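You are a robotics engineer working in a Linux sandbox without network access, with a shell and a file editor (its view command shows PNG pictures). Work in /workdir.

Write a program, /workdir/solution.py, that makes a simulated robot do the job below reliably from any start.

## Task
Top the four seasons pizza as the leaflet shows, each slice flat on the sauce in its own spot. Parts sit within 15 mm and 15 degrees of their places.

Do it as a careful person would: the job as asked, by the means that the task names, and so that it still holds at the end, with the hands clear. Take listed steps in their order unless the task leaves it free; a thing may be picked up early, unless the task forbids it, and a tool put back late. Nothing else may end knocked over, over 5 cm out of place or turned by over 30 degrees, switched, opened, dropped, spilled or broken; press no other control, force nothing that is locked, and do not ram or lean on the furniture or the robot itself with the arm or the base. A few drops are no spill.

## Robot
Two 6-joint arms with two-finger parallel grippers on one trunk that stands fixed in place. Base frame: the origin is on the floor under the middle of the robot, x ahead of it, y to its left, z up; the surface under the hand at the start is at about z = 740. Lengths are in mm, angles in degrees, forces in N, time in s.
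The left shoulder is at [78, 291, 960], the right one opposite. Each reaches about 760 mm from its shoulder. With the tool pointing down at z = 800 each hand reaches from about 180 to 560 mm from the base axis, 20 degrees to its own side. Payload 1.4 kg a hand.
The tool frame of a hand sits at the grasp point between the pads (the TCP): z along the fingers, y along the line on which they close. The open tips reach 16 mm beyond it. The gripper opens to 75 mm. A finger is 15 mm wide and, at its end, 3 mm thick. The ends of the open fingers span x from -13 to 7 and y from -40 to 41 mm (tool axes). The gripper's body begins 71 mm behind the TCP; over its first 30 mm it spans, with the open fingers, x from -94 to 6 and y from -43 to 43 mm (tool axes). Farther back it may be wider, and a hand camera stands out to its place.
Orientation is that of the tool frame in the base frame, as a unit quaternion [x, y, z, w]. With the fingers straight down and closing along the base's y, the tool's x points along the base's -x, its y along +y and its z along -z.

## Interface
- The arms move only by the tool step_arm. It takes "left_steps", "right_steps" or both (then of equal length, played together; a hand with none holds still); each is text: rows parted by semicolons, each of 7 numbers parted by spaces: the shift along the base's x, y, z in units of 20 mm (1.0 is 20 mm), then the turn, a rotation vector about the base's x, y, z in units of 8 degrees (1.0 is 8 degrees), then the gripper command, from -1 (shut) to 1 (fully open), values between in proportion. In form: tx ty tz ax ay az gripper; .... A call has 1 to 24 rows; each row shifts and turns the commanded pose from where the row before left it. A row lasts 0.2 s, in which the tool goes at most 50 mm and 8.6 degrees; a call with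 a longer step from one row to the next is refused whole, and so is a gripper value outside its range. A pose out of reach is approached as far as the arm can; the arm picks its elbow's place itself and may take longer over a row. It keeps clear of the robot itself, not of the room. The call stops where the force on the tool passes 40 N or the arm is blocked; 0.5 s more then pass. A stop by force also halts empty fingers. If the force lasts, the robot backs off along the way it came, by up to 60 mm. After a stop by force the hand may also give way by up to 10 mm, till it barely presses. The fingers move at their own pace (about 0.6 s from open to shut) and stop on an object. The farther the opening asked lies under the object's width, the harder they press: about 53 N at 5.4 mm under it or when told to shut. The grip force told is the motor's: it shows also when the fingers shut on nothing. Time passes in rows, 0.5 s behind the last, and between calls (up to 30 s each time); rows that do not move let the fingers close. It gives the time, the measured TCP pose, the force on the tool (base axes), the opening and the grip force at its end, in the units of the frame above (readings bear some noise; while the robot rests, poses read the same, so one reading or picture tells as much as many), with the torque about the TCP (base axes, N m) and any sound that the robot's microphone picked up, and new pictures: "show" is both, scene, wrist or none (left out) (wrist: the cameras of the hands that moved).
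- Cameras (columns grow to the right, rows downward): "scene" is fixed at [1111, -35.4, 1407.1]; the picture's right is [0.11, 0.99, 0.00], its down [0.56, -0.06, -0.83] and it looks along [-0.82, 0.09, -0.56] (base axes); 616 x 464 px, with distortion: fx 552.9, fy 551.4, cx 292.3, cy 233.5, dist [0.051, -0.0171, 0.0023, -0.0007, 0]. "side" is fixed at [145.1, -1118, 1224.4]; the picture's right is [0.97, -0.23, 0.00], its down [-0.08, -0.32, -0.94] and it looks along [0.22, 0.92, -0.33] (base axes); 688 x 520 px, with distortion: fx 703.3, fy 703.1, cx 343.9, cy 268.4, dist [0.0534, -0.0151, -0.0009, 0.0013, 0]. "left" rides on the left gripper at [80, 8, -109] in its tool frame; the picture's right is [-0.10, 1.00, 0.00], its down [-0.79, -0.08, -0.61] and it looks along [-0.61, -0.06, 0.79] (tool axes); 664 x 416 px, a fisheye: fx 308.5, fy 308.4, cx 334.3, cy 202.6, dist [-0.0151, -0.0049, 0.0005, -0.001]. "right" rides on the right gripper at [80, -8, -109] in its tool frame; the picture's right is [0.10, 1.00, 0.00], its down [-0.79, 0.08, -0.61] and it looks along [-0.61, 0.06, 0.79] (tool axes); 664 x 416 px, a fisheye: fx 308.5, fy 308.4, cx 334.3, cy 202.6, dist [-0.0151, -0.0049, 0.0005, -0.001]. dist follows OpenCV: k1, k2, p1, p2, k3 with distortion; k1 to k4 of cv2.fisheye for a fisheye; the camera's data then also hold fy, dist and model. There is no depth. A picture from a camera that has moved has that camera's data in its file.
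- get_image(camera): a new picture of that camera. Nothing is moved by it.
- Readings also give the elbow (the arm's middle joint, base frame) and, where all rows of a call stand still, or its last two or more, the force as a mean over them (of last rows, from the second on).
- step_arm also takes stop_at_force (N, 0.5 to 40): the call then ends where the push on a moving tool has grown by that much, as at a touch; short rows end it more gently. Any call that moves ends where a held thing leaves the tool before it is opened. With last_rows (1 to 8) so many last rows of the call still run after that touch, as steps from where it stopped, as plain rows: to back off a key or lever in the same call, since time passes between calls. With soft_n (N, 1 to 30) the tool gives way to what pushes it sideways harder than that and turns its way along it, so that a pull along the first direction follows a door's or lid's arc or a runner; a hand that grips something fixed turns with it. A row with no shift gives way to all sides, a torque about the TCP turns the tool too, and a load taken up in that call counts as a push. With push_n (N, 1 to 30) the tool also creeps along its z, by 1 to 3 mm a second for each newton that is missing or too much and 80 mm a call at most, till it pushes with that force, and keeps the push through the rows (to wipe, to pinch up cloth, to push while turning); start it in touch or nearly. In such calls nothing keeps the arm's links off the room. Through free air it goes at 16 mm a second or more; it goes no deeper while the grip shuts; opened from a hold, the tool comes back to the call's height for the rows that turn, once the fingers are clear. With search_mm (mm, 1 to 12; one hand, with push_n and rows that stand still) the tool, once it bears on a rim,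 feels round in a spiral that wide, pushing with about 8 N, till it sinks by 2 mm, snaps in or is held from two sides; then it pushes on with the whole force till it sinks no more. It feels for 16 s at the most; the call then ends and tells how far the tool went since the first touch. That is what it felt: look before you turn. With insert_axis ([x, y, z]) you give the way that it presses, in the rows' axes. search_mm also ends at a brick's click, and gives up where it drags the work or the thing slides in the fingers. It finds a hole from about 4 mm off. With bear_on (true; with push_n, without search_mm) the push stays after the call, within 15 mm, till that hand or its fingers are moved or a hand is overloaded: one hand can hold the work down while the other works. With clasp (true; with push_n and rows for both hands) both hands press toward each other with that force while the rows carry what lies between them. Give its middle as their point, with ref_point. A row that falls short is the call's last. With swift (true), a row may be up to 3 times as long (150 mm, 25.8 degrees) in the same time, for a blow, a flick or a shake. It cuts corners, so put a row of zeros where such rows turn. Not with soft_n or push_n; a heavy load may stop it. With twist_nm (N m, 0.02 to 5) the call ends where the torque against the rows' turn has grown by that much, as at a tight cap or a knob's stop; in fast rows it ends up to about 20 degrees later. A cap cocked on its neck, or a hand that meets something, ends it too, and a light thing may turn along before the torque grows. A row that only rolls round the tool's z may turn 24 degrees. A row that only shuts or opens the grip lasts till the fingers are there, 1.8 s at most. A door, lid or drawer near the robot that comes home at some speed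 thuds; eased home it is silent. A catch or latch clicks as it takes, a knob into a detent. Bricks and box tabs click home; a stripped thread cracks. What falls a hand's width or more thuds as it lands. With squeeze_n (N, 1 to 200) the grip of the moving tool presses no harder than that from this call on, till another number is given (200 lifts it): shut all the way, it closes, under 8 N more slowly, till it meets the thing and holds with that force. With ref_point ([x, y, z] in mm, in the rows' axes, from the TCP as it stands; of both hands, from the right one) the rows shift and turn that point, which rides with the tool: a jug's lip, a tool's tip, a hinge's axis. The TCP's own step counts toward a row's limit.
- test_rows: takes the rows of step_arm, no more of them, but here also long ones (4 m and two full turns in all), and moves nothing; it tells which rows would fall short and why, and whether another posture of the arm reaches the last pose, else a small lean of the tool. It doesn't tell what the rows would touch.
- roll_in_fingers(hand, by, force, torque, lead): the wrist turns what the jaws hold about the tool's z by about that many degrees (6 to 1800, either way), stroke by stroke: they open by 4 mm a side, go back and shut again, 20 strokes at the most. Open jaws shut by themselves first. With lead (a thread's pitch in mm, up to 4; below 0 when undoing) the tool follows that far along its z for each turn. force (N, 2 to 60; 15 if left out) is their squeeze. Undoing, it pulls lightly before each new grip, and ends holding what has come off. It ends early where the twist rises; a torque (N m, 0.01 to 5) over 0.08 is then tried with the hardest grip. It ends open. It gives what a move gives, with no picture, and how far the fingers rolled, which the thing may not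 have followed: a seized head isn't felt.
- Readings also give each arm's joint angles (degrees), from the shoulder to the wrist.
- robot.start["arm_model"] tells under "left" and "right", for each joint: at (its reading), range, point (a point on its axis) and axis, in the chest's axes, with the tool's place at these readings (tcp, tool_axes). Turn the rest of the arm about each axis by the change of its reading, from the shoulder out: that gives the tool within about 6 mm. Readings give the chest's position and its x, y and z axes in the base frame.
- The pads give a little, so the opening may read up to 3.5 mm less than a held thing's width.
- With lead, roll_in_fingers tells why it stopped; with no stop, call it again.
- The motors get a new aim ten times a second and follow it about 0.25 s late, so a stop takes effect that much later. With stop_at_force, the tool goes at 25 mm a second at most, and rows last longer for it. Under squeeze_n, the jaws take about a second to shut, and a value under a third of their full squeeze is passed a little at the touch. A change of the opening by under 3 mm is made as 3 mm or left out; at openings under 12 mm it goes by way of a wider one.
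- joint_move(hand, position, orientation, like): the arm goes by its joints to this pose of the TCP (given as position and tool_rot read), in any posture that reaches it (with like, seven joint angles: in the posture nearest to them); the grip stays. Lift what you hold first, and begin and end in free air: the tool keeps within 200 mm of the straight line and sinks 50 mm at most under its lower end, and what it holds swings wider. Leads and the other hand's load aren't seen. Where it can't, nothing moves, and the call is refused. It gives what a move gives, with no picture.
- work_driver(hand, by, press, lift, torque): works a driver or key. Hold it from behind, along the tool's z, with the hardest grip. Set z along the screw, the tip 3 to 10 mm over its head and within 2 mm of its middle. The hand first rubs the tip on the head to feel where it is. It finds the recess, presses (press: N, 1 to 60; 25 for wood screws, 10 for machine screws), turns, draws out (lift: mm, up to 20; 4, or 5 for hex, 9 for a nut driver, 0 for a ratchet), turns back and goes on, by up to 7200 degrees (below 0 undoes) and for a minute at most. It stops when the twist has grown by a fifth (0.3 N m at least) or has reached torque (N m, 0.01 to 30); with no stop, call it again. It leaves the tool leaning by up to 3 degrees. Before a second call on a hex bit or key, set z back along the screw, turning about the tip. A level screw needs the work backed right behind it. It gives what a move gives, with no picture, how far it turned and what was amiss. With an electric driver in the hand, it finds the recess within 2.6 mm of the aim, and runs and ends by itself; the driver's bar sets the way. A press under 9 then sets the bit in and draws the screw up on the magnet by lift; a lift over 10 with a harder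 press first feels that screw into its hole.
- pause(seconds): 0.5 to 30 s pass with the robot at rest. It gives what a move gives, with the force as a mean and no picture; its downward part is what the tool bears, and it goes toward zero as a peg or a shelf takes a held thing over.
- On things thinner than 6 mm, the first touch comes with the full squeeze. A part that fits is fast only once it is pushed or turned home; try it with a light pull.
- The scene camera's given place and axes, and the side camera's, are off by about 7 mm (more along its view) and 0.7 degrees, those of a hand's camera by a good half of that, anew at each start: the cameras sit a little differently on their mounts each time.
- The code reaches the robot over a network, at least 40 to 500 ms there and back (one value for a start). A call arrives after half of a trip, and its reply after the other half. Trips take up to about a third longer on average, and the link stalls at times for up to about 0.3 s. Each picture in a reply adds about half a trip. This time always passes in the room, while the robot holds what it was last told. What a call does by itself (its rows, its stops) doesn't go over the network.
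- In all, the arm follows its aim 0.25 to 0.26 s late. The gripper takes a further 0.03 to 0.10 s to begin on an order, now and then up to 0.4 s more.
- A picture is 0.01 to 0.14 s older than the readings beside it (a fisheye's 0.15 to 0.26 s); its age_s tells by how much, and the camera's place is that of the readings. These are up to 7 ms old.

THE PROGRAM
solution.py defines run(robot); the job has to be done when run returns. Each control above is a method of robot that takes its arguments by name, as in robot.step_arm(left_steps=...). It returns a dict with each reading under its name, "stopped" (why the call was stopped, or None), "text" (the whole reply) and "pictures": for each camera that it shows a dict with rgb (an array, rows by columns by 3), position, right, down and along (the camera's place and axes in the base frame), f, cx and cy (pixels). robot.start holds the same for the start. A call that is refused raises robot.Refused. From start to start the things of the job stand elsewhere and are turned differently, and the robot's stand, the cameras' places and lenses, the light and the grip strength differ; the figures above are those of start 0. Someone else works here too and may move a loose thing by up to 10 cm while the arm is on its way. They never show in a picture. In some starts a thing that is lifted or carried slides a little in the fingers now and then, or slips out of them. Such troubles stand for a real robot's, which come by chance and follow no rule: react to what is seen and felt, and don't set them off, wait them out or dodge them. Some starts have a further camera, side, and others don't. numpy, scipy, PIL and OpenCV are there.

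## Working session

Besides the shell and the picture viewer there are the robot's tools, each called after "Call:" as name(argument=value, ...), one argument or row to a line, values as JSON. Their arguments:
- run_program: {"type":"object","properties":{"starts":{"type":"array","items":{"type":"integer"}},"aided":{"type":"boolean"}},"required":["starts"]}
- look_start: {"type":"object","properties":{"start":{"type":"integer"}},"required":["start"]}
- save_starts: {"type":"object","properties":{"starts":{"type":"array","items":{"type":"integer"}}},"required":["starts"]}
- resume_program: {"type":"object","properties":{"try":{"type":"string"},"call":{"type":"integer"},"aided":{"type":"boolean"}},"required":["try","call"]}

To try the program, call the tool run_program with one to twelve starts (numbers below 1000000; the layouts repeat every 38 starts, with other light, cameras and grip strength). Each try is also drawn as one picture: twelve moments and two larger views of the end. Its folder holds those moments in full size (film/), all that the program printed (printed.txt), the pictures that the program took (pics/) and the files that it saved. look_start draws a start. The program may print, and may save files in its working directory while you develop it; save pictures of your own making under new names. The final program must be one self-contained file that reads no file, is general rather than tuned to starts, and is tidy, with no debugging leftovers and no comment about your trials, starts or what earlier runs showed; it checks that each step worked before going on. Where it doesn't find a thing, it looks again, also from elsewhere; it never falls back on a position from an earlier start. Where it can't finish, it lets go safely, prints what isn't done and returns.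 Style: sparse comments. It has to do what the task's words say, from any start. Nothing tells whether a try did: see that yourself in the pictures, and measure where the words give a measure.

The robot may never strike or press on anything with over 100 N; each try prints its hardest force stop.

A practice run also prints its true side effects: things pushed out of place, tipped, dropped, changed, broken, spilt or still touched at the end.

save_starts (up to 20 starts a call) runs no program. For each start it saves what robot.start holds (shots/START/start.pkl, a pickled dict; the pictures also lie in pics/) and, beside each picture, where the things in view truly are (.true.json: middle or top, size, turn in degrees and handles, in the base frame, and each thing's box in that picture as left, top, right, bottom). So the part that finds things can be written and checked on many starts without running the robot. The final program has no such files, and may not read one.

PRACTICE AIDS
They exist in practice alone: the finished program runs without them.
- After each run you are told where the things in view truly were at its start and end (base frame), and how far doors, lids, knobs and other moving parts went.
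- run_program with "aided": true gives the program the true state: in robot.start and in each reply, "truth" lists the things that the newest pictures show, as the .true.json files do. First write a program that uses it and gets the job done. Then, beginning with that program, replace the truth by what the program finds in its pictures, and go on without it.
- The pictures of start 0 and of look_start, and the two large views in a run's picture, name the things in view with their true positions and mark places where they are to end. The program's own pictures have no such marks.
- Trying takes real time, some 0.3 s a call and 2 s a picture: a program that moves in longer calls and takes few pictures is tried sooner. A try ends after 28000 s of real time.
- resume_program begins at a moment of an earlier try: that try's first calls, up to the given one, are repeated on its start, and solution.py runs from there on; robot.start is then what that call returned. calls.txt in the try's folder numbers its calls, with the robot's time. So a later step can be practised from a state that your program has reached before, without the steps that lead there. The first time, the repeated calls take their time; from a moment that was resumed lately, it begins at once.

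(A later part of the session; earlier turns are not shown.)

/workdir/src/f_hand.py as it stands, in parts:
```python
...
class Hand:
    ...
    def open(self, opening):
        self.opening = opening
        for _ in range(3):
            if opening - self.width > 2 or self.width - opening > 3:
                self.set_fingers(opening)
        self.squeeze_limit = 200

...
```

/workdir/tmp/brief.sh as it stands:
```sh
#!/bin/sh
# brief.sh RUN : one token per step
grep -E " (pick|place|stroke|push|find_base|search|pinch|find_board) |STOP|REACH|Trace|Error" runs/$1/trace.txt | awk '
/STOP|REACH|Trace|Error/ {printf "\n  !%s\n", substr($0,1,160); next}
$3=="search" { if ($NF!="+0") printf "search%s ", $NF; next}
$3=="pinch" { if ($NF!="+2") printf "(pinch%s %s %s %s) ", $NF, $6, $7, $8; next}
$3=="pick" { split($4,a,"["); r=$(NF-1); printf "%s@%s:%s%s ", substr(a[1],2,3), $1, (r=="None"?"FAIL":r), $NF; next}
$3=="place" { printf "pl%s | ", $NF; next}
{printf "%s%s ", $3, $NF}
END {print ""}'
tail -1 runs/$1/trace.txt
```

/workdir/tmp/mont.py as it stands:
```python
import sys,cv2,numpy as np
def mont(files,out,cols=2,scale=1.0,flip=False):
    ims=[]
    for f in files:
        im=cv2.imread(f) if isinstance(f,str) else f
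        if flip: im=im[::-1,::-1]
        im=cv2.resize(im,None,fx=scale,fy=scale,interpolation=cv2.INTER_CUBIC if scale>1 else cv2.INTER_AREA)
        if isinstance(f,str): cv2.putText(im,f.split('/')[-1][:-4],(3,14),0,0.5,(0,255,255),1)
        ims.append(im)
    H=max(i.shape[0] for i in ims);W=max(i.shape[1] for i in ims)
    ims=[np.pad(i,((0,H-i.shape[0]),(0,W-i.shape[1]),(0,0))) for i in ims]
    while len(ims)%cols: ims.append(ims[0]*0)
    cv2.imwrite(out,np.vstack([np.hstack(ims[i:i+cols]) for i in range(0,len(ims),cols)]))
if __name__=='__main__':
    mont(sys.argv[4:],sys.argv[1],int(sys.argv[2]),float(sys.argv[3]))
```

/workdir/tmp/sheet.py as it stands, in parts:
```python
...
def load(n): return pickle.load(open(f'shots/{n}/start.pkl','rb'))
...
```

Call:
run_program(
  starts=[76,77,78,79,80,81,83,85],
  aided=true,
)

```text
start 76: the program ran to its end; ended at 532 s after 363 calls; force stops 0; side effects: none; picture: runs/029_start76/film.png
truly, at the start (base frame, mm): pizza base middle [367.0, 39.0, 761.0], turned -46.0 degrees; mozzarella slice middle [512.0, -208.0, 750.0], turned -84.0 degrees; tomato slice middle [356.0, 400.0, 749.0], turned 167.0 degrees; tomato slice middle [471.0, 380.0, 749.0], turned 60.0 degrees; tomato slice middle [225.0, 417.0, 745.0], turned -84.0 degrees; mushroom slice middle [308.0, 306.0, 749.0], turned -96.0 degrees; mushroom slice middle [387.0, 297.0, 749.0], turned -96.0 degrees; mushroom slice middle [467.0, 288.0, 749.0], turned -96.0 degrees; courgette slice middle [342.0, -307.0, 749.0], turned -84.0 degrees; courgette slice middle [422.0, -298.0, 749.0], turned -84.0 degrees; courgette slice middle [501.0, -289.0, 749.0], turned -84.0 degrees; olive ring middle [294.0, -231.0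, 749.0], turned -84.0 degrees; olive ring middle [343.0, -226.0, 749.0], turned -84.0 degrees; olive ring middle [393.0, -220.0, 749.0], turned -84.0 degrees; olive ring middle [443.0, -215.0, 749.0], turned -84.0 degrees; round pizza board middle [433.0, 51.0, 746.0], turned -102.0 degrees
truly, at the end (base frame, mm): pizza base middle [429.0, 49.0, 761.0], turned -88.0 degrees; mozzarella slice middle [429.0, 50.0, 766.0], turned -55.0 degrees; tomato slice middle [462.0, 124.0, 765.0], turned -2.0 degrees; tomato slice middle [460.0, 83.0, 765.0], turned 20.0 degrees; tomato slice middle [503.0, 88.0, 765.0], turned -154.0 degrees; mushroom slice middle [506.0, 18.0, 765.0], turned -86.0 degrees; mushroom slice middle [467.0, -24.0, 765.0], turned -86.0 degrees; mushroom slice middle [462.0, 20.0, 765.0], turned -87.0 degrees; courgette slice middle [355.0, 10.0, 765.0], turned -44.0 degrees; courgette slice middle [397.0, 14.0, 765.0], turned -44.0 degrees; courgette slice middle [394.0, -28.0, 765.0], turned -34.0 degrees; olive ring middle [369.0, 107.0, 765.0], turned -68.0 degrees; olive ring middle [350.0, 79.0, 765.0], turned -67.0 degrees; olive ring middle [397.0, 124.0, 765.0], turned -130.0 degrees; olive ring middle [393.0, 82.0, 765.0], turned -45.0 degrees; steel topping tray middle [392.0, 337.0, 745.0], turned -96.0 degrees
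The pizza is topped.
OK 1 2 2 0 3/1 1/2 4/2 0 1 0 1 3 2 1 yaw -88 calls 364 pics 60 real 1623

start 77: the program ran to its end; ended at 694 s after 458 calls; force stops 1, the hardest at 40 N; side effects: none; picture: runs/029_start77/film.png
truly, at the start (base frame, mm): pizza base middle [533.0, -85.0, 761.0], turned 130.0 degrees; mozzarella slice middle [601.0, -233.0, 750.0], turned -83.0 degrees; tomato slice middle [436.0, 349.0, 749.0], turned -46.0 degrees; tomato slice middle [555.0, 416.0, 745.0], turned 93.0 degrees; tomato slice middle [457.0, 419.0, 745.0], turned -165.0 degrees; mushroom slice middle [400.0, 251.0, 749.0], turned -90.0 degrees; mushroom slice middle [480.0, 251.0, 749.0], turned -90.0 degrees; mushroom slice middle [560.0, 251.0, 749.0], turned -90.0 degrees; courgette slice middle [433.0, -335.0, 749.0], turned -83.0 degrees; courgette slice middle [512.0, -325.0, 749.0], turned -83.0 degrees; courgette slice middle [591.0, -315.0, 749.0], turned -83.0 degrees; olive ring middle [383.0, -261.0, 749.0], turned -83.0 degrees; olive ring middle [432.0, -255.0, 749.0], turned -83.0 degrees; olive ring middle [482.0, -248.0, 749.0], turned -83.0 degrees; olive ring middle [531.0, -242.0, 749.0], turned -83.0 degrees; thumb nut middle [426.0, 564.0, 748.0], turned 180.0 degrees
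truly, at the end (base frame, mm): pizza base middle [523.0, 6.0, 761.0], turned -94.0 degrees; mozzarella slice middle [523.0, 5.0, 766.0], turned -63.0 degrees; tomato slice middle [555.0, 36.0, 766.0], turned -116.0 degrees; tomato slice middle [599.0, 38.0, 766.0], turned 33.0 degrees; tomato slice middle [563.0, 78.0, 766.0], turned 165.0 degrees; mushroom slice middle [595.0, -37.0, 765.0], turned -94.0 degrees; mushroom slice middle [553.0, -71.0, 765.0], turned -93.0 degrees; mushroom slice middle [554.0, -25.0, 765.0], turned -90.0 degrees; courgette slice middle [446.0, -25.0, 766.0], turned -43.0 degrees; courgette slice middle [488.0, -24.0, 766.0], turned -42.0 degrees; courgette slice middle [482.0, -66.0, 766.0], turned -33.0 degrees; olive ring middle [448.0, 43.0, 765.0], turned -52.0 degrees; olive ring middle [469.0, 69.0, 765.0], turned -65.0 degrees; olive ring middle [498.0, 85.0, 765.0], turned -53.0 degrees; olive ring middle [490.0, 42.0, 765.0], turned -53.0 degrees; thumb nut middle [426.0, 564.0, 748.0], turned 180.0 degrees
The pizza is topped.
OK 1 4 2 2 5/4 1/1 2/0 1 1 1 1 1 1 1 yaw -94 calls 459 pics 72 real 2225

start 78: the program ran to its end; ended at 587 s after 404 calls; force stops 0; side effects: none; picture: runs/029_start78/film.png
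truly, at the start (base frame, mm): pizza base middle [505.0, 125.0, 761.0], turned 69.0 degrees; mozzarella slice middle [563.0, -132.0, 750.0], turned -96.0 degrees; tomato slice middle [601.0, 512.0, 745.0], turned 91.0 degrees; tomato slice middle [533.0, 436.0, 749.0], turned -26.0 degrees; tomato slice middle [605.0, 383.0, 745.0], turned 8.0 degrees; mushroom slice middle [350.0, 351.0, 749.0], turned -90.0 degrees; mushroom slice middle [430.0, 351.0, 749.0], turned -90.0 degrees; mushroom slice middle [510.0, 351.0, 749.0], turned -90.0 degrees; courgette slice middle [376.0, -193.0, 749.0], turned -96.0 degrees; courgette slice middle [455.0, -201.0, 749.0], turned -96.0 degrees; courgette slice middle [535.0, -209.0, 749.0], turned -96.0 degrees; olive ring middle [344.0, -110.0, 749.0], turned -96.0 degrees; olive ring middle [394.0, -115.0, 749.0], turned -96.0 degrees; olive ring middle [443.0, -120.0, 749.0], turned -96.0 degrees; olive ring middle [493.0, -125.0, 749.0], turned -96.0 degrees; bread tray middle [380.0, -535.0, 755.0], turned -90.0 degrees
truly, at the end (base frame, mm): pizza base middle [438.0, 129.0, 761.0], turned -90.0 degrees; mozzarella slice middle [436.0, 129.0, 766.0], turned -66.0 degrees; tomato slice middle [512.0, 168.0, 766.0], turned 81.0 degrees; tomato slice middle [474.0, 205.0, 766.0], turned 24.0 degrees; tomato slice middle [469.0, 160.0, 766.0], turned 9.0 degrees; mushroom slice middle [511.0, 92.0, 765.0], turned -91.0 degrees; mushroom slice middle [472.0, 55.0, 765.0], turned -90.0 degrees; mushroom slice middle [468.0, 101.0, 765.0], turned -90.0 degrees; courgette slice middle [405.0, 97.0, 766.0], turned -66.0 degrees; courgette slice middle [362.0, 93.0, 766.0], turned -66.0 degrees; courgette slice middle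 [400.0, 53.0, 766.0], turned -56.0 degrees; olive ring middle [408.0, 207.0, 765.0], turned -59.0 degrees; olive ring middle [402.0, 165.0, 765.0], turned -66.0 degrees; olive ring middle [379.0, 189.0, 765.0], turned -66.0 degrees; olive ring middle [362.0, 164.0, 765.0], turned -58.0 degrees; steel topping tray middle [430.0, 391.0, 745.0], turned -90.0 degrees
The pizza is topped.
OK 2 4 1 3 6/0 1/0 0/-1 2 2 1 1 1 1 4 yaw -90 calls 405 pics 62 real 1897

start 79: the program ran to its end; ended at 624 s after 395 calls; force stops 0; side effects: none; picture: runs/029_start79/film.png
truly, at the start (base frame, mm): pizza base middle [366.0, -54.0, 761.0], turned 50.0 degrees; mozzarella slice middle [507.0, -185.0, 750.0], turned -85.0 degrees; tomato slice middle [350.0, 381.0, 749.0], turned -90.0 degrees; tomato slice middle [481.0, 471.0, 745.0], turned 55.0 degrees; tomato slice middle [604.0, 392.0, 745.0], turned 155.0 degrees; mushroom slice middle [350.0, 301.0, 749.0], turned -90.0 degrees; mushroom slice middle [430.0, 301.0, 749.0], turned -90.0 degrees; mushroom slice middle [510.0, 301.0, 749.0], turned -90.0 degrees; courgette slice middle [335.0, -281.0, 749.0], turned -85.0 degrees; courgette slice middle [415.0, -274.0, 749.0], turned -85.0 degrees; courgette slice middle [494.0, -267.0, 749.0], turned -85.0 degrees; olive ring middle [288.0, -206.0, 749.0], turned -85.0 degrees; olive ring middle [337.0, -201.0, 749.0], turned -85.0 degrees; olive ring middle [387.0, -196.0, 749.0], turned -85.0 degrees; olive ring middle [437.0, -192.0, 749.0], turned -85.0 degrees; blue topping tray middle [411.0, -234.0, 745.0], turned -85.0 degrees
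truly, at the end (base frame, mm): pizza base middle [409.0, 59.0, 761.0], turned -88.0 degrees; mozzarella slice middle [409.0, 59.0, 766.0], turned -54.0 degrees; tomato slice middle [440.0, 138.0, 765.0], turned 160.0 degrees; tomato slice middle [441.0, 94.0, 765.0], turned 105.0 degrees; tomato slice middle [484.0, 97.0, 765.0], turned 154.0 degrees; mushroom slice middle [485.0, 24.0, 765.0], turned -88.0 degrees; mushroom slice middle [440.0, 30.0, 765.0], turned -87.0 degrees; mushroom slice middle [447.0, -15.0, 765.0], turned -88.0 degrees; courgette slice middle [375.0, -19.0, 765.0], turned -45.0 degrees; courgette slice middle [376.0, 24.0, 765.0], turned -35.0 degrees; courgette slice middle [336.0, 21.0, 765.0], turned -45.0 degrees; olive ring middle [330.0, 86.0, 765.0], turned -63.0 degrees; olive ring middle [347.0, 116.0, 765.0], turned -45.0 degrees; olive ring middle [374.0, 91.0, 765.0], turned -56.0 degrees; olive ring middle [374.0, 136.0, 765.0], turned -57.0 degrees; steel topping tray middle [430.0, 341.0, 745.0], turned -90.0 degrees
The pizza is topped.
OK 0 0 4 2 4/1 1/0 2/0 1 2 1 2 1 1 2 yaw -88 calls 396 pics 62 real 1943

start 80: the program ran to its end; ended at 670 s after 446 calls; force stops 0; side effects: none; picture: runs/029_start80/film.png
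truly, at the start (base frame, mm): pizza base middle [523.0, 180.0, 763.0], turned 24.0 degrees; mozzarella slice middle [613.0, -182.0, 750.0], turned -77.0 degrees; tomato slice middle [305.0, 342.0, 745.0], turned -29.0 degrees; tomato slice middle [452.0, 468.0, 745.0], turned -12.0 degrees; tomato slice middle [321.0, 444.0, 745.0], turned -153.0 degrees; mushroom slice middle [405.0, 298.0, 749.0], turned -91.0 degrees; mushroom slice middle [485.0, 297.0, 750.0], turned -91.0 degrees; mushroom slice middle [565.0, 296.0, 750.0], turned -91.0 degrees; courgette slice middle [456.0, -300.0, 749.0], turned -77.0 degrees; courgette slice middle [534.0, -282.0, 749.0], turned -77.0 degrees; courgette slice middle [611.0, -264.0, 749.0], turned -77.0 degrees; olive ring middle [399.0, -231.0, 749.0], turned -77.0 degrees; olive ring middle [447.0, -220.0, 749.0], turned -77.0 degrees; olive ring middle [496.0, -209.0, 749.0], turned -77.0 degrees; olive ring middle [545.0, -197.0, 749.0], turned -77.0 degrees; bread tray middle [430.0, -585.0, 755.0], turned -90.0 degrees
truly, at the end (base frame, mm): pizza base middle [505.0, 43.0, 761.0], turned -92.0 degrees; mozzarella slice middle [503.0, 43.0, 766.0], turned -47.0 degrees; tomato slice middle [539.0, 74.0, 765.0], turned -39.0 degrees; tomato slice middle [542.0, 119.0, 765.0], turned -2.0 degrees; tomato slice middle [584.0, 76.0, 765.0], turned -174.0 degrees; mushroom slice middle [537.0, -30.0, 765.0], turned -91.0 degrees; mushroom slice middle [535.0, 13.0, 765.0], turned -90.0 degrees; mushroom slice middle [578.0, 6.0, 765.0], turned -90.0 degrees; courgette slice middle [428.0, 10.0, 765.0], turned -37.0 degrees; courgette slice middle [465.0, -30.0, 765.0], turned -27.0 degrees; courgette slice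 middle [469.0, 12.0, 765.0], turned -47.0 degrees; olive ring middle [450.0, 107.0, 765.0], turned -37.0 degrees; olive ring middle [477.0, 126.0, 765.0], turned -37.0 degrees; olive ring middle [473.0, 81.0, 765.0], turned -70.0 degrees; olive ring middle [428.0, 78.0, 765.0], turned -37.0 degrees; steel topping tray middle [486.0, 337.0, 745.0], turned -91.0 degrees
The pizza is topped.
OK 2 2 3 3 5/2 3/1 2/2 2 1 1 3 4 3 1 yaw -92 calls 447 pics 67 real 2187

start 81: the program ran to its end; ended at 480 s after 271 calls; force stops 0; side effects: none; picture: runs/029_start81/film.png
truly, at the start (base frame, mm): pizza base middle [433.0, -93.0, 761.0], turned -93.0 degrees; mozzarella slice middle [486.0, -305.0, 750.0], turned -88.0 degrees; tomato slice middle [385.0, 255.0, 749.0], turned 122.0 degrees; tomato slice middle [216.0, 369.0, 745.0], turned -131.0 degrees; tomato slice middle [486.0, 295.0, 749.0], turned -106.0 degrees; mushroom slice middle [314.0, 189.0, 749.0], turned -88.0 degrees; mushroom slice middle [394.0, 191.0, 749.0], turned -88.0 degrees; mushroom slice middle [474.0, 193.0, 749.0], turned -88.0 degrees; courgette slice middle [308.0, -391.0, 749.0], turned -88.0 degrees; courgette slice middle [388.0, -388.0, 749.0], turned -88.0 degrees; courgette slice middle [468.0, -386.0, 749.0], turned -88.0 degrees; olive ring middle [266.0, -312.0, 749.0], turned -88.0 degrees; olive ring middle [316.0, -311.0, 749.0], turned -88.0 degrees; olive ring middle [366.0, -309.0, 749.0], turned -88.0 degrees; olive ring middle [416.0, -307.0, 749.0], turned -88.0 degrees; round pizza board middle [401.0, -48.0, 746.0], turned -97.0 degrees
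truly, at the end (base frame, mm): pizza base middle [401.0, -49.0, 761.0], turned -92.0 degrees; mozzarella slice middle [398.0, -50.0, 766.0], turned -48.0 degrees; tomato slice middle [434.0, -18.0, 765.0], turned 142.0 degrees; tomato slice middle [216.0, 369.0, 745.0], turned -131.0 degrees; tomato slice middle [439.0, 24.0, 766.0], turned 142.0 degrees; mushroom slice middle [314.0, 189.0, 749.0], turned -88.0 degrees; mushroom slice middle [394.0, 191.0, 749.0], turned -88.0 degrees; mushroom slice middle [474.0, 193.0, 749.0], turned -88.0 degrees; courgette slice middle [308.0, -391.0, 749.0], turned -88.0 degrees; courgette slice middle [388.0, -388.0, 749.0], turned -88.0 degrees; courgette slice middle [468.0, -386.0, 749.0], turned -88.0 degrees; olive ring middle [266.0, -312.0, 749.0], turned -88.0 degrees; olive ring middle [316.0, -311.0, 749.0], turned -88.0 degrees; olive ring middle [366.0, -309.0, 749.0], turned -88.0 degrees; olive ring middle [416.0, -307.0, 749.0], turned -88.0 degrees; thumb nut middle [326.0, 514.0, 748.0], turned 180.0 degrees
Not done: tomato, mushroom, mushroom, mushroom, courgette, courgette, courgette, olive, olive, olive, olive
FAIL 3 2 1 43 277z-16/4 319z-16/4 281z-16/4 307z-16 267z-16 308z-16 296z-16 339z-16 322z-16 296z-16 yaw -92 calls 272 pics 72 real 1305

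start 83: the program ran to its end; ended at 540 s after 363 calls; force stops 0; side effects: none; picture: runs/029_start83/film.png
truly, at the start (base frame, mm): pizza base middle [476.0, -33.0, 761.0], turned -67.0 degrees; mozzarella slice middle [556.0, -320.0, 750.0], turned -95.0 degrees; tomato slice middle [600.0, 343.0, 745.0], turned -17.0 degrees; tomato slice middle [482.0, 307.0, 749.0], turned 96.0 degrees; tomato slice middle [593.0, 253.0, 745.0], turned -22.0 degrees; mushroom slice middle [350.0, 201.0, 749.0], turned -90.0 degrees; mushroom slice middle [430.0, 201.0, 749.0], turned -90.0 degrees; mushroom slice middle [510.0, 201.0, 749.0], turned -90.0 degrees; courgette slice middle [370.0, -385.0, 749.0], turned -95.0 degrees; courgette slice middle [450.0, -391.0, 749.0], turned -95.0 degrees; courgette slice middle [529.0, -398.0, 749.0], turned -95.0 degrees; olive ring middle [336.0, -302.0, 749.0], turned -95.0 degrees; olive ring middle [386.0, -306.0, 749.0], turned -95.0 degrees; olive ring middle [436.0, -310.0, 749.0], turned -95.0 degrees; olive ring middle [486.0, -314.0, 749.0], turned -95.0 degrees; thumb nut middle [376.0, 514.0, 748.0], turned 180.0 degrees
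truly, at the end (base frame, mm): pizza base middle [492.0, -63.0, 761.0], turned -87.0 degrees; mozzarella slice middle [490.0, -64.0, 766.0], turned -65.0 degrees; tomato slice middle [564.0, -23.0, 766.0], turned -8.0 degrees; tomato slice middle [525.0, 14.0, 766.0], turned -85.0 degrees; tomato slice middle [521.0, -31.0, 766.0], turned -13.0 degrees; mushroom slice middle [569.0, -96.0, 765.0], turned -86.0 degrees; mushroom slice middle [532.0, -136.0, 765.0], turned -87.0 degrees; mushroom slice middle [526.0, -90.0, 765.0], turned -85.0 degrees; courgette slice middle [418.0, -105.0, 766.0], turned -45.0 degrees; courgette slice middle [458.0, -141.0, 766.0], turned -35.0 degrees; courgette slice middle [458.0, -99.0, 766.0], turned -54.0 degrees; olive ring middle [429.0, -9.0, 765.0], turned 39.0 degrees; olive ring middle [457.0, 12.0, 765.0], turned -55.0 degrees; olive ring middle [454.0, -31.0, 765.0], turned -140.0 degrees; olive ring middle [411.0, -37.0, 765.0], turned -55.0 degrees; thumb nut middle [376.0, 514.0, 748.0], turned 180.0 degrees
The pizza is topped.
OK 2 4 0 1 5/2 1/0 2/1 2 2 2 2 1 2 2 yaw -87 calls 364 pics 62 real 1651

start 85: the program ran to its end; ended at 691 s after 401 calls; force stops 0; side effects: none; picture: runs/029_start85/film.png
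truly, at the start (base frame, mm): pizza base middle [470.0, -86.0, 761.0], turned 100.0 degrees; mozzarella slice middle [554.0, -260.0, 750.0], turned -87.0 degrees; tomato slice middle [642.0, 294.0, 745.0], turned 135.0 degrees; tomato slice middle [426.0, 328.0, 749.0], turned -78.0 degrees; tomato slice middle [542.0, 344.0, 749.0], turned -9.0 degrees; mushroom slice middle [400.0, 251.0, 749.0], turned -90.0 degrees; mushroom slice middle [480.0, 251.0, 749.0], turned -90.0 degrees; mushroom slice middle [560.0, 251.0, 749.0], turned -90.0 degrees; courgette slice middle [378.0, -349.0, 749.0], turned -87.0 degrees; courgette slice middle [458.0, -345.0, 749.0], turned -87.0 degrees; courgette slice middle [538.0, -341.0, 749.0], turned -87.0 degrees; olive ring middle [334.0, -271.0, 749.0], turned -87.0 degrees; olive ring middle [384.0, -269.0, 749.0], turned -87.0 degrees; olive ring middle [434.0, -266.0, 749.0], turned -87.0 degrees; olive ring middle [484.0, -264.0, 749.0], turned -87.0 degrees; blue topping tray middle [456.0, -305.0, 745.0], turned -87.0 degrees
truly, at the end (base frame, mm): pizza base middle [505.0, 1.0, 761.0], turned -91.0 degrees; mozzarella slice middle [503.0, 0.0, 766.0], turned -57.0 degrees; tomato slice middle [533.0, 30.0, 766.0], turned 144.0 degrees; tomato slice middle [580.0, 36.0, 766.0], turned -78.0 degrees; tomato slice middle [541.0, 75.0, 766.0], turned -29.0 degrees; mushroom slice middle [578.0, -38.0, 765.0], turned -91.0 degrees; mushroom slice middle [538.0, -75.0, 765.0], turned -91.0 degrees; mushroom slice middle [536.0, -29.0, 765.0], turned -91.0 degrees; courgette slice middle [427.0, -34.0, 766.0], turned -37.0 degrees; courgette slice middle [471.0, -32.0, 766.0], turned -47.0 degrees; courgette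 slice middle [466.0, -74.0, 766.0], turned -27.0 degrees; olive ring middle [428.0, 36.0, 765.0], turned 38.0 degrees; olive ring middle [447.0, 62.0, 765.0], turned -57.0 degrees; olive ring middle [476.0, 80.0, 765.0], turned -140.0 degrees; olive ring middle [471.0, 36.0, 765.0], turned -47.0 degrees; thumb nut middle [426.0, 564.0, 748.0], turned 180.0 degrees
The pizza is topped.
OK 2 7 2 1 4/0 1/0 1/0 0 1 2 1 1 1 2 yaw -91 calls 402 pics 62 real 2133
```

```bash
cd /workdir; for s in 81 77 76 78 79 80 83 85; do echo "== $s"; sh tmp/brief.sh 029_start$s | sed 's/(pinch+[3-6] True [^)]*) //g'; done
```

```text
== 81
search+14 find_base+17 find_board+23 stroke+11 find_base+3 moz@55:R+9 pl+8 | search+4 tom@76:L+8 pl+10 | (pinch+10 True w37.7 F1.6) tom@94:L+17 pl+13 | search+146 
FAIL 3 2 1 43 277z-16/4 319z-16/4 281z-16/4 307z-16 267z-16 308z-16 296z-16 339z-16 322z-16 296z-16 yaw -92
== 77
search+14 find_base+17 find_board+4 
  !   STOP 28 stopped in row 12 (left hand): the held thing left the tool; the commanded pose is now the measured one
stroke+9 find_base+3 
  !   STOP 41 stopped in row 13 (left hand): the held thing left the tool; the commanded pose is now the measured one
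stroke+10 find_base+3 
  !   STOP 56 stopped in row 1 (right hand): the force on the tool passed its limit at 40 N (the readings are from after the stop); the commanded pose is now the m
stroke+12 find_base+3 stroke+15 find_base+3 stroke+4 find_base+3 
  !   STOP 93 stopped in row 11 (left hand): the held thing left the tool; the commanded pose is now the measured one
stroke+9 find_base+3 stroke+14 find_base+3 stroke+9 find_base+3 stroke+12 find_base+3 stroke+13 find_base+3 moz@159:R+11 pl+11 | search+4 tom@185:L+8 pl+11 | tom@204:L+8 pl+11 | tom@223:L+8 pl+8 | mus@239:L+8 pl+9 | mus@256:L+8 pl+20 | mus@284:L+9 pl+13 | cou@306:R+9 pl+9 | cou@324:R+9 pl+11 | cou@344:R+12 pl+12 | oli@368:R+8 pl+11 | oli@387:R+8 pl+12 | (pinch+9 True w18.2 F1.4) oli@407:R+15 pl+11 | oli@433:R+10 pl+11 | 
OK 1 4 2 2 5/4 1/1 2/0 1 1 1 1 1 1 1 yaw -94
== 76
search+4 find_base+7 find_board+4 
  !   STOP 19 stopped in row 11 (left hand): the held thing left the tool; the commanded pose is now the measured one
stroke+10 find_base+3 stroke+11 find_base+3 stroke+12 find_base+3 search+24 moz@78:R+9 pl+12 | tom@99:L+10 pl+11 | tom@120:L+8 pl+11 | tom@139:L+10 pl+11 | mus@160:L+10 pl+8 | mus@178:L+8 pl+10 | mus@196:L+8 pl+8 | cou@212:R+9 pl+8 | cou@229:R+13 pl+9 | cou@251:R+9 pl+8 | oli@268:R+11 pl+9 | (pinch+9 True w16.9 F1.2) oli@288:R+15 pl+9 | (pinch+9 True w17.1 F1.2) oli@312:R+15 pl+8 | (pinch+8 True w17.3 F1.1) oli@335:R+14 pl+10 | 
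OK 1 2 2 0 3/1 1/2 4/2 0 1 0 1 3 2 1 yaw -88
== 78
search+4 find_base+7 find_board+4 stroke+12 find_base+4 stroke+11 find_base+3 
  !   STOP 50 stopped in row 11 (left hand): the held thing left the tool; the commanded pose is now the measured one
stroke+11 find_base+3 stroke+12 find_base+3 
  !   STOP 78 stopped in row 10 (left hand): the held thing left the tool; the commanded pose is now the measured one
stroke+10 find_base+3 stroke+11 find_base+3 stroke+12 find_base+3 moz@113:R+9 pl+10 | tom@132:L+11 pl+9 | tom@152:L+11 pl+9 | tom@172:L+10 pl+9 | mus@191:L+8 pl+10 | mus@209:L+10 pl+9 | mus@228:L+9 pl+14 | cou@251:R+9 pl+9 | cou@269:R+8 pl+8 | search+3 cou@288:R+8 pl+9 | oli@305:L+10 pl+10 | oli@325:L+13 pl+10 | oli@348:L+14 pl+10 | (pinch+9 True w16.4 F1.9) oli@372:R+17 pl+10 | 
OK 2 4 1 3 6/0 1/0 0/-1 2 2 1 1 1 1 4 yaw -90
== 79
search+10 find_base+14 find_board+4 stroke+11 find_base+3 stroke+11 find_base+3 stroke+11 find_base+3 stroke+11 find_base+3 stroke+12 find_base+3 moz@90:R+11 pl+11 | search+4 tom@116:L+18 pl+9 | tom@143:L+11 pl+10 | tom@164:L+12 pl+8 | mus@184:L+8 pl+9 | mus@201:L+8 pl+11 | mus@220:L+8 pl+8 | cou@236:R+11 pl+9 | cou@256:R+8 pl+12 | cou@276:R+8 pl+10 | oli@294:R+12 pl+11 | oli@317:R+13 pl+11 | oli@341:R+13 pl+9 | (pinch+9 True w17.4 F1.2) oli@363:R+16 pl+11 | 
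OK 0 0 4 2 4/1 1/0 2/0 1 2 1 2 1 1 2 yaw -88
== 80
search+4 find_base+7 find_board+4 
  !   STOP 20 stopped in row 18 (left hand): the held thing left the tool; the commanded pose is now the measured one
stroke+11 find_base+3 stroke+12 find_base+3 
  !   STOP 51 stopped in row 2 (left hand): the held thing left the tool; the commanded pose is now the measured one
stroke+13 find_base+3 stroke+11 find_base+3 
  !   STOP 77 stopped in row 7 (left hand): the held thing left the tool; the commanded pose is now the measured one
stroke+9 find_base+3 stroke+12 find_base+3 stroke+12 find_base+3 moz@113:R+13 pl+8 | tom@134:L+10 pl+8 | tom@152:L+9 pl+12 | tom@173:L+12 pl+11 | mus@196:FAIL+13 mus@209:L+9 pl+10 | mus@228:L+9 pl+14 | mus@251:FAIL+13 mus@264:L+11 pl+13 | cou@288:R+13 pl+8 | search+3 cou@312:R+9 pl+10 | cou@331:R+13 pl+9 | oli@353:FAIL+3 oli@356:R+12 pl+12 | oli@380:R+8 pl+10 | oli@398:R+9 pl+11 | oli@418:R+12 pl+12 | 
OK 2 2 3 3 5/2 3/1 2/2 2 1 1 3 4 3 1 yaw -92
== 83
search+4 find_base+7 find_board+10 
  !   STOP 24 stopped in row 10 (right hand): the held thing left the tool; the commanded pose is now the measured one
stroke+9 find_base+3 stroke+11 find_base+3 moz@44:R+8 pl+13 | tom@65:L+10 pl+10 | tom@85:L+8 pl+12 | tom@105:L+11 pl+9 | mus@125:L+8 pl+10 | mus@143:L+9 pl+11 | mus@163:L+8 pl+8 | cou@179:R+10 pl+9 | search+3 cou@201:R+12 pl+10 | search+23 cou@246:R+8 pl+8 | (pinch+8 True w17.1 F1.2) oli@262:R+14 pl+10 | oli@286:R+12 pl+9 | (pinch+8 True w16.6 F1.3) oli@307:R+14 pl+10 | oli@331:R+9 pl+9 | push+7 find_base+3 
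OK 2 4 0 1 5/2 1/0 2/1 2 2 2 2 1 2 2 yaw -87
== 85
search+14 find_base+17 find_board+4 
  !   STOP 29 stopped in row 14 (right hand): the held thing left the tool; the commanded pose is now the measured one
stroke+10 find_base+6 stroke+13 find_base+3 stroke+12 find_base+3 stroke+12 find_base+3 stroke+11 find_base+3 moz@98:R+11 pl+11 | tom@120:L+10 pl+16 | tom@146:L+12 pl+9 | (pinch+14 True w38.1 F1.0) tom@167:L+20 pl+12 | mus@199:L+8 pl+11 | mus@218:L+9 pl+8 | mus@235:L+9 pl+10 | cou@254:R+10 pl+8 | cou@272:R+8 pl+8 | cou@288:R+9 pl+9 | oli@306:R+9 pl+11 | (pinch+8 True w16.4 F1.4) oli@326:R+14 pl+9 | oli@349:R+12 pl+9 | (pinch+8 True w17.1 F1.1) oli@370:R+15 pl+12 | 
OK 2 7 2 1 4/0 1/0 1/0 0 1 2 1 1 1 2 yaw -91
```

```bash
cd /workdir; cat tmp/tw.sh; cat tmp/rp.py; grep -E "study|search|plan_transfer| pick " runs/029_start81/trace.txt | cut -c1-190 | sed -n 18,75p
```

```text
#!/bin/sh
# tw.sh RUN a b : full trace without noise
grep -v "landing\| seat (" runs/$1/trace.txt | awk -v a=$2 -v b=$3 '{n=($1=="STOP"||$1=="REACH")?$2:$1} n>=a && n<=b' | sed 's/study () -> None //; s/ +0$//; s/ -> None//; s/set_fingers/sf/; s/ +1$//; s/ -> True//' | cut -c1-${4:-140}
"""perception replay: rp.py RUN [indices to draw...]"""
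import sys,pickle,time; sys.path.insert(0,'tmp')
from mont import mont
exec(''.join(open(f'src/{f}.py').read() for f in('a_geom','b_arm','c_view','d_shapes','e_world','f_hand','g_job','z_dev')))
np.set_printoptions(linewidth=200,suppress=True,precision=2)
def draw(hand,tag,k=1):
    v=hand.view; im=cv2.resize(np.clip(v.rgb[...,::-1]*(.75+.45*v.free[...,None]),0,255).astype('u1'),None,fx=k,fy=k,interpolation=cv2.INTER_CUBIC)
    for t in hand.world.things+([hand.held] if hand.held else []):
        for p in v.project(placed(t.pose,t.shape.outline(eye_of(v,t.pose))[0]))[::1+(k<2)]: cv2.circle(im,tuple(int(x) for x in ((p+.5)*k)),0 if k<2 else 1,(0,255,0) if t.seen_in(v) else (255,0,255))
    cv2.putText(im,str(tag),(3,14),0,.5,(0,255,255),1); return im
def replay(run,show=(),each=None):
    L=__import__('logs').loadlog(run); _log.clear(); _lines.clear()
    class Rb: start=L[0][2]
    job=Job(Rb); H={h.side:h for h in job.hands}; ims=[]; _log.append(L[0])
    for i,(name,kw,r) in list(enumerate(L))[1:]:
        _log.append((name,kw,r))
        if name=='step_arm':
            h=H['left' if 'left_steps' in kw else 'right']; h.read(r); w=job.world
            pad=placed(h.pose(),PAD)
            if h.squeeze>.9 and not h.held:
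                c=[t for t in w.slices() if norm(t.pose[0]-pad)<20]
                if c: h.held=c[0]; h.w_held=h.width; h.hold=joined(inverted(h.pose()),c[0].pose); w.forget(c[0])
                elif h.width<22 and w.base: w.forget_base()
            elif h.held and h.squeeze<.4 and h.width>h.w_held+3:
                t=h.held; h.held=None; t.pose=joined(h.pose(),h.hold)
                if w.base and norm(t.xy-w.base.xy)<110: w.lay(t.shape,(lifted(t.xy,w.base.pose[0][2]-SINK+t.shape.height),spin(UP*np.radians(t.yaw))))
        elif name=='pause':
            n=L[i+1][1].get('camera') if i+1<len(L) else None
            if n in H: H[n].read(r)
        elif kw.get('camera') in H:
            h=H[kw['camera']]; h.study(r['pictures'][h.side])
            if i in show: ims.append(draw(h,i))
            if each: each(i,h,r)
    return job,ims
if __name__=='__main__':
    t0=time.time(); job,ims=replay(sys.argv[1],list(map(int,sys.argv[2:]))); print('\n'.join(_lines),time.time()-t0)
    if ims: mont(ims,'tmp/a.png',2)
58 121s study () -> None R moz(-12,-3,1) cou(-11,-3,0) oli(-12,-3,0) boa bas(-9,-3,0,-0) +0
58 121s plan_transfer (mozz[474, -308, 758] spot[0, 0] (R)) -> (R 14 g0)  +0
55 132s pick (mozz[474, -309, 758] spot[0, 0]) -> R  +9
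67 136s study () -> None R mus(-7,-2,0,-2) bas(-9,-3,0,-0) Hmoz(-11,-3,1) +0
72 146s study () -> None R mus(-7,-2,0,-2) bas(-9,-3,0,-0) moz(-8,-2,1) +0
76 156s study () -> None L mus(-7,-4,0,-1) boa bas(-9,-4,0,-0) tom(-6,-4,-2) tom(-4,-5,-2) mus(-7,-4,-0,-1) +0
72 156s search ((L R) f) -> True (cour[377, -392, 755] cour[457, -390, 755] oliv[355, -312, 755] oliv[404, -311, 755] mush[307, 187, 755] mush[467, 189, 755] toma[379, 251, 753] toma[482, 29
76 156s plan_transfer (toma[379, 251, 753] spot[34, 34] (L R)) -> (L 14 g10)  +0
79 162s study () -> None L mus(-7,-3,0,-2) boa bas(-9,-4,0,-0) moz(-8,-3,1) tom(-7,-4,-0) mus(-7,-4,-0,-1) +0
79 162s plan_transfer (toma[378, 251, 755] spot[34, 34] (L)) -> (L 14 g10)  +0
76 171s pick (toma[379, 251, 753] spot[34, 34]) -> L  +8
87 176s study () -> None L mus(-8,-4,-0,-1) bas(-9,-4,0,-0) moz(-8,-3,1) tom(-6,-5,0) Htom(-8,-4,0) +0
94 186s study () -> None L mus(-7,-4,-0,-1) bas(-9,-4,0,-0) moz(-8,-3,1) tom(-6,-5,0) mus(-7,-3,0,-1) tom(-8,-4,0) +0
94 186s search ((L R) f) -> True (cour[377, -392, 755] cour[457, -390, 755] oliv[355, -312, 755] oliv[405, -311, 755] mush[307, 186, 755] mush[467, 189, 755] toma[480, 290, 755] mush[387, 18
94 186s plan_transfer (toma[480, 290, 755] spot[37, 75] (L R)) -> (L 14 g40)  +0
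97 193s study () -> None L mus(-7,-4,-0,-1) tom(-5,-5,0) +0
97 193s plan_transfer (toma[481, 290, 755] spot[37, 75] (L)) -> (L 14 g40)  +0
94 212s pick (toma[480, 290, 755] spot[37, 75]) -> L  +17
114 218s study () -> None L boa(-9,-5,-0) bas(-8,-4,0,-0) moz(-8,-4,1) Htom(-7,-3,2) +0
124 230s study () -> None L boa(-9,-5,-0) bas(-8,-4,0,-0) moz(-8,-4,1) tom(-9,-4,1) tom(-8,-5,0) +0
127 238s study () -> None L mus(-7,-5,-0,-1) boa bas(-8,-4,0,-0) mus(-7,-4,0,-1) tom(-9,-4,1) tom(-8,-5,0) +0
130 243s study () -> None L  +0
133 249s study () -> None L mus(-6,-3,0,-2) bas(-8,-4,0,-0) moz(-8,-4,1) +0
137 256s study () -> None R cou(-11,-4,0) cou(-11,-4,0) oli(-11,-4,0) boa bas(-8,-4,0,-0) moz(-8,-4,1) tom(-9,-4,1) tom(-8,-5,1) +0
140 262s study () -> None R  +0
143 268s study () -> None R oli(-11,-3,0) oli(-11,-4,0) boa bas(-9,-4,0,-1) moz(-8,-3,1) tom(-9,-4,1) cou(-11,-3,0) oli(-11,-2,0) oli(-11,-2,0) +0
147 275s study () -> None L mus(-6,-3,0,-2) mus(-7,-4,-0,-1) mus(-7,-4,0,-1) +0
150 280s study () -> None L  +0
153 285s study () -> None L  +0
156 290s study () -> None L mus(-7,-4,0,-1) boa bas(-9,-4,0,-1) moz(-8,-3,1) tom(-9,-4,1) tom(-8,-5,1) +0
159 295s study () -> None L mus(-7,-3,0,-2) boa bas(-9,-4,0,-1) +0
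163 302s study () -> None R cou(-11,-4,0) cou(-11,-4,0) oli(-11,-3,0) oli(-11,-4,0) boa bas(-9,-4,0,-0) cou(-11,-2,0) oli(-11,-2,0) +0
166 306s study () -> None R  +0
169 312s study () -> None R  +0
172 317s study () -> None R cou(-11,-4,0) bas(-8,-4,0,-0) moz(-8,-3,1) tom(-9,-4,1) tom(-8,-4,1) +0
175 322s study () -> None R cou(-11,-4,0) cou(-11,-4,0) oli(-11,-3,0) oli(-11,-4,0) mus(-6,-3,0,-2) boa(-9,-4,-1) bas(-9,-4,0,-0) moz(-8,-3,1) cou(-11,-3,0) oli(-11,-2,0) +0
179 329s study () -> None L mus(-7,-3,0,-2) mus(-7,-4,0,-1) mus(-7,-3,0,-1) +0
182 333s study () -> None L mus(-7,-4,0,-1) +0
185 337s study () -> None L  +0
188 341s study () -> None L  +0
191 346s study () -> None L mus(-6,-3,0,-2) boa bas(-9,-4,0,-0) moz(-8,-3,1) +0
194 350s study () -> None L mus(-7,-4,0,-1) boa bas(-9,-4,0,-0) mus(-7,-4,0,-1) tom(-9,-4,1) tom(-8,-4,1) +0
197 355s study () -> None L mus(-7,-4,0,-1) +0
200 358s study () -> None L  +0
203 363s study () -> None L mus(-6,-3,0,-2) mus(-7,-4,0,-1) boa bas(-9,-4,0,-1) mus(-7,-4,0,-1) +0
206 368s study () -> None L mus(-7,-4,0,-1) boa bas(-9,-4,0,-1) moz(-8,-3,1) mus(-7,-4,0,-1) tom(-9,-4,1) tom(-8,-5,1) +0
209 372s study () -> None L mus(-7,-4,0,-1) bas(-9,-4,0,-1) tom(-9,-4,1) tom(-8,-4,1) +0
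212 377s study () -> None L  +0
215 382s study () -> None L mus(-7,-3,0,-1) mus(-7,-4,0,-1) boa(-9,-4,-1) bas(-9,-4,0,-0) moz(-8,-3,1) mus(-7,-4,0,-1) tom(-9,-4,1) tom(-8,-4,1) +0
218 387s study () -> None L mus(-7,-4,0,-1) bas(-9,-4,0,-0) moz(-8,-3,1) tom(-9,-4,1) tom(-8,-4,1) +0
221 392s study () -> None L bas(-9,-4,0,-0) tom(-9,-4,1) +0
225 400s study () -> None R cou(-11,-4,0) oli(-11,-3,0) oli(-11,-4,0) bas(-9,-4,0,-0) cou(-11,-3,0) oli(-11,-2,0) oli(-11,-2,-0) +0
228 404s study () -> None R cou(-11,-3,0) cou(-11,-3,0) oli(-11,-3,0) oli(-11,-4,0) boa +0
231 408s study () -> None R cou(-11,-3,1) +0
234 412s study () -> None R  +0
237 417s study () -> None R cou(-10,-3,0) oli(-11,-3,0) oli(-11,-4,0) bas(-9,-4,0,-0) moz(-8,-3,1) tom(-9,-3,1) cou(-10,-2,0) oli(-10,-2,0) oli(-11,-2,-0) +0
240 422s study () -> None R cou(-10,-3,0) cou(-11,-3,1) oli(-11,-3,0) oli(-11,-3,0) boa bas(-9,-4,0,-0) moz(-8,-3,1) tom(-9,-3,1) +0
243 426s study () -> None R cou(-10,-3,0) bas(-9,-4,0,-0) +0
```

```bash
cd /workdir; grep -E " move " runs/029_start81/trace.txt | awk '$1>=124 && $1<=195' | cut -c1-120; python3 tmp/rp.py 029_start81 132 146 178 190 >/dev/null; cat tmp/cov3.py
```

```text
124 237s move ([420.0,300.0,860.0,0.0,8.0]) -> True [-1.7,0.2,0.5] +1
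127 242s move ([580.0,300.0,850.0,0.0,26.0]) -> True [1.3,0.1,-0.0] +1
130 247s move ([280.0,300.0,860.0,0.0,0.0]) -> True [-1.4,0.3,-1.5] +1
133 253s move ([300,420,900,0,0]) -> True [0.1,2.6,0.9] +1
134 255s move ([420.0,-300.0,860.0,0.0,8.0]) -> True [-0.7,3.1,-2.2] +1
137 261s move ([580.0,-300.0,850.0,0.0,26.0]) -> True [-0.3,-1.6,-2.4] +1
140 267s move ([280.0,-300.0,860.0,0.0,0.0]) -> True [2.3,-2.2,-0.1] +1
143 272s move ([300,-420,900,0,0]) -> True [1.1,-0.1,0.1] +1
144 274s move ([340.0,420.0,845.0,11.6,0.0]) -> True [1.2,0.8,0.4] +1
147 279s move ([540.0,420.0,845.0,7.0,14.0]) -> True [0.7,2.2,1.3] +1
150 284s move ([580.0,140.0,845.0,-8.6,26.0]) -> True [1.1,-2.2,-1.3] +1
153 288s move ([460.0,200.0,845.0,-7.0,14.0]) -> True [0.2,-0.4,-1.2] +1
156 294s move ([300.0,140.0,850.0,-16.8,0.0]) -> True [-1.0,1.9,-0.0] +1
159 299s move ([300,420,900,0,0]) -> True [-3.7,1.9,-0.7] +1
160 300s move ([340.0,-420.0,845.0,-11.6,0.0]) -> True [-0.6,1.2,-0.1] +1
163 305s move ([540.0,-420.0,845.0,-7.0,14.0]) -> True [-1.2,-0.6,0.1] +1
166 311s move ([580.0,-140.0,845.0,8.5,26.0]) -> True [-0.2,-0.5,1.6] +1
169 316s move ([460.0,-200.0,845.0,7.0,14.0]) -> True [2.0,0.1,-2.2] +1
172 321s move ([300.0,-140.0,850.0,16.8,0.0]) -> True [-0.6,-0.8,2.4] +1
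175 326s move ([300,-420,900,0,0]) -> True [-0.3,-1.2,-0.9] +1
176 328s move ([300.0,440.0,830.0,15.1,4.0]) -> True [-2.3,1.6,-0.5] +1
179 332s move ([400.0,440.0,830.0,11.2,14.0]) -> True [-2.5,-0.6,-0.6] +1
182 336s move ([500.0,440.0,830.0,8.8,24.0]) -> True [-1.1,0.1,2.5] +1
185 340s move ([580.0,440.0,830.0,7.5,32.0]) -> True [-1.0,0.5,-1.0] +1
188 345s move ([300.0,300.0,830.0,0.0,4.0]) -> True [1.5,1.7,0.5] +1
191 349s move ([400.0,300.0,830.0,0.0,14.0]) -> True [-0.2,-1.5,0.1] +1
194 354s move ([500.0,300.0,830.0,0.0,24.0]) -> True [0.0,-1.1,0.1] +1
exec(open('tmp/cov.py').read().rsplit("if __name__",1)[0])
src=open('src/g_job.py').read(); a=src.index('rounds = [['); exec(src[a:src.index('for places in rounds')].strip())
n=np.zeros(len(P))
for k,r in enumerate(rounds):
    for s in r:
        c=cover(*s,near=1.8,far=450)
        if c is None: print('unreachable',s)
        else: n+=c
    if k<2: show(n)
for dx in (-20,20):
    job.world.errors[24]=dx; print(dx,[s for r in rounds for s in r if cover(*s) is None])
```

View /workdir/tmp/a.png

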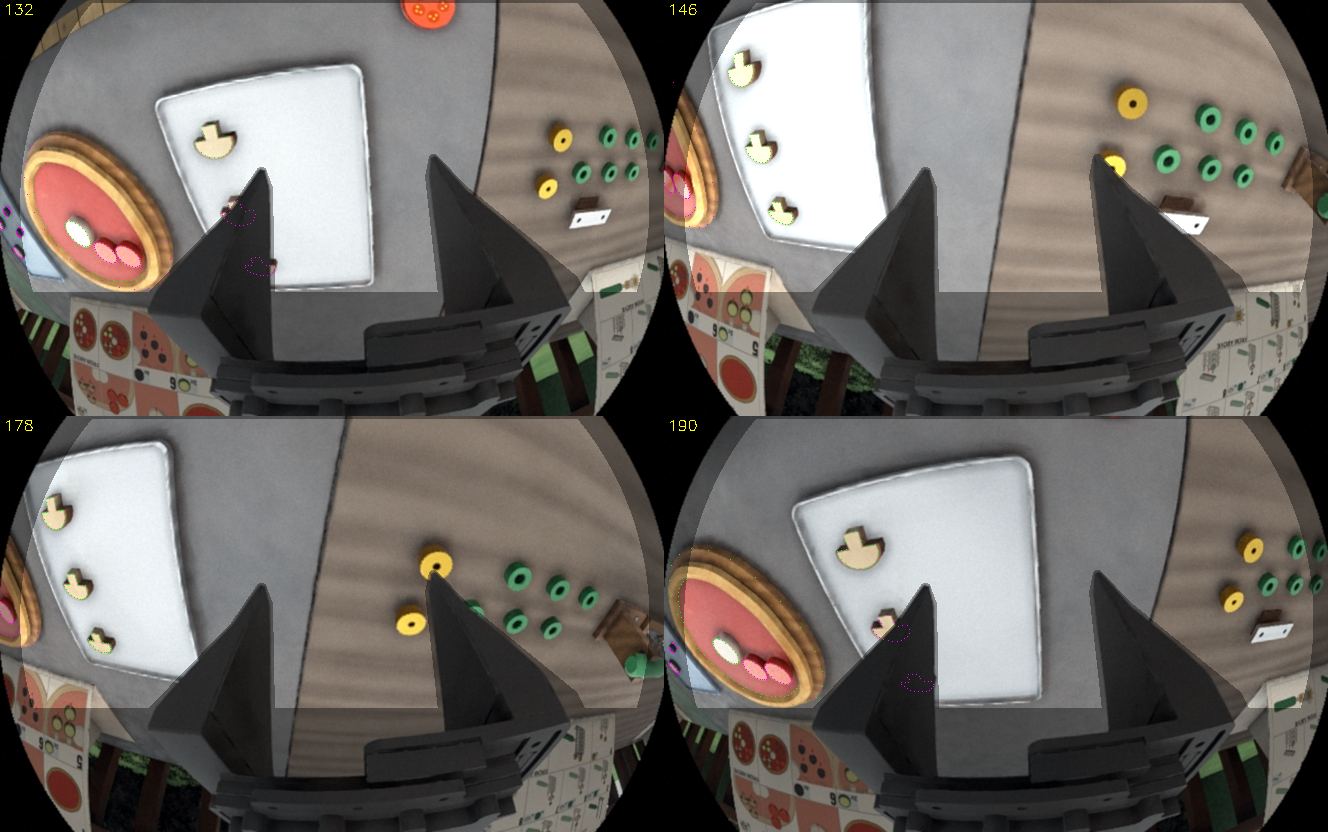

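```bash
cd /workdir; cat tmp/cov.py; python3 - <<'EOF'
import json,glob,numpy as np
pts=[]
for f in glob.glob('/workdir/shots/*/pics/*scene*.true.json')+glob.glob('/workdir/shots/*/*scene*.true.json'):
    d=json.load(open(f)); d=d if isinstance(d,list) else d.get('things',d)
    for t in d:
        if 'slice' in t['name'] or 'olive' in t['name']: pts.append((t['name'][:4],*t['centre'][:2]))
import collections
for n in sorted({p[0] for p in pts}):
    a=np.array([p[1:] for p in pts if p[0]==n]); print(n,len(a),a.min(0),a.max(0))
EOF
```

```text
import sys,pickle,glob,json; sys.argv=['x']
exec(open('tmp/rp.py').read().split("if __name__")[0])
st=pickle.load(open('shots/0/start.pkl','rb'))
class Rb: start=st
job=Job(Rb); h=job.hands[0]; pic=st['pictures']['left']
P=np.array([(x,y) for x in range(190,761,15) for y in range(-40,601,15) if norm(np.array([x,y])-h.arm.foot[:2])<690],float)
ring=lifted(polar(20,np.arange(0,360,30)),0)
def cover(x,y,z,pitch,near=1.6,far=340):
    s=np.array([x,y,z,h.heading(np.array([x,y]))/2,pitch],float)
    if not h.reaches(s): return None
    tool=tool_pose(s); v=View(pic,joined(tool,h.nominal)); v.cover_gripper(tool,75)
    Q=lifted(P,756); sight=v.shows(v.project(Q[:,None]+ring)).mean(1); d=Q-v.pose[0]
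    return (sight>.9)&(norm(d[:,:2])<near*-d[:,2])&(norm(d)<far)
def show(c):
    for x in range(760,189,-30): print('%3d '%x+''.join(str(min(9,int(c[(P==(x,y)).all(1)][0]))) if (P==(x,y)).all(1).any() else ' ' for y in range(590,-41,-15)))
if __name__=='__main__':
    rounds = [[(420, 300, 860, 8), (520, 330, 850, 20), (280, 260, 870, 0)],
                  [(300, 450, 850, 0), (450, 450, 840, 14), (450, 130, 850, 14), (280, 80, 850, 0)],
                  [(x, y, 830, 14 + (x > 400) * 10) for y in (440, 300, 160, 20) for x in (310, 400, 490)]]
    show(sum(c.astype(int) for r in rounds for s in r for c in [cover(*s,far=450)] if c is not None))
    names=set()
    for f in glob.glob('shots/*/pics/*.true.json')[:200]:
        d=json.load(open(f)); d=d if isinstance(d,list) else next(v for v in d.values() if isinstance(v,list))
        names|={t['name'] for t in d}
    print(names)
cour 120 [ 304. -426.] [ 648. -193.]
mozz 40 [ 486. -344.] [ 664. -132.]
mush 120 [274. 151.] [648. 351.]
oliv 160 [ 266. -346.] [ 595. -110.]
toma 120 [216. 238.] [710. 519.]
```

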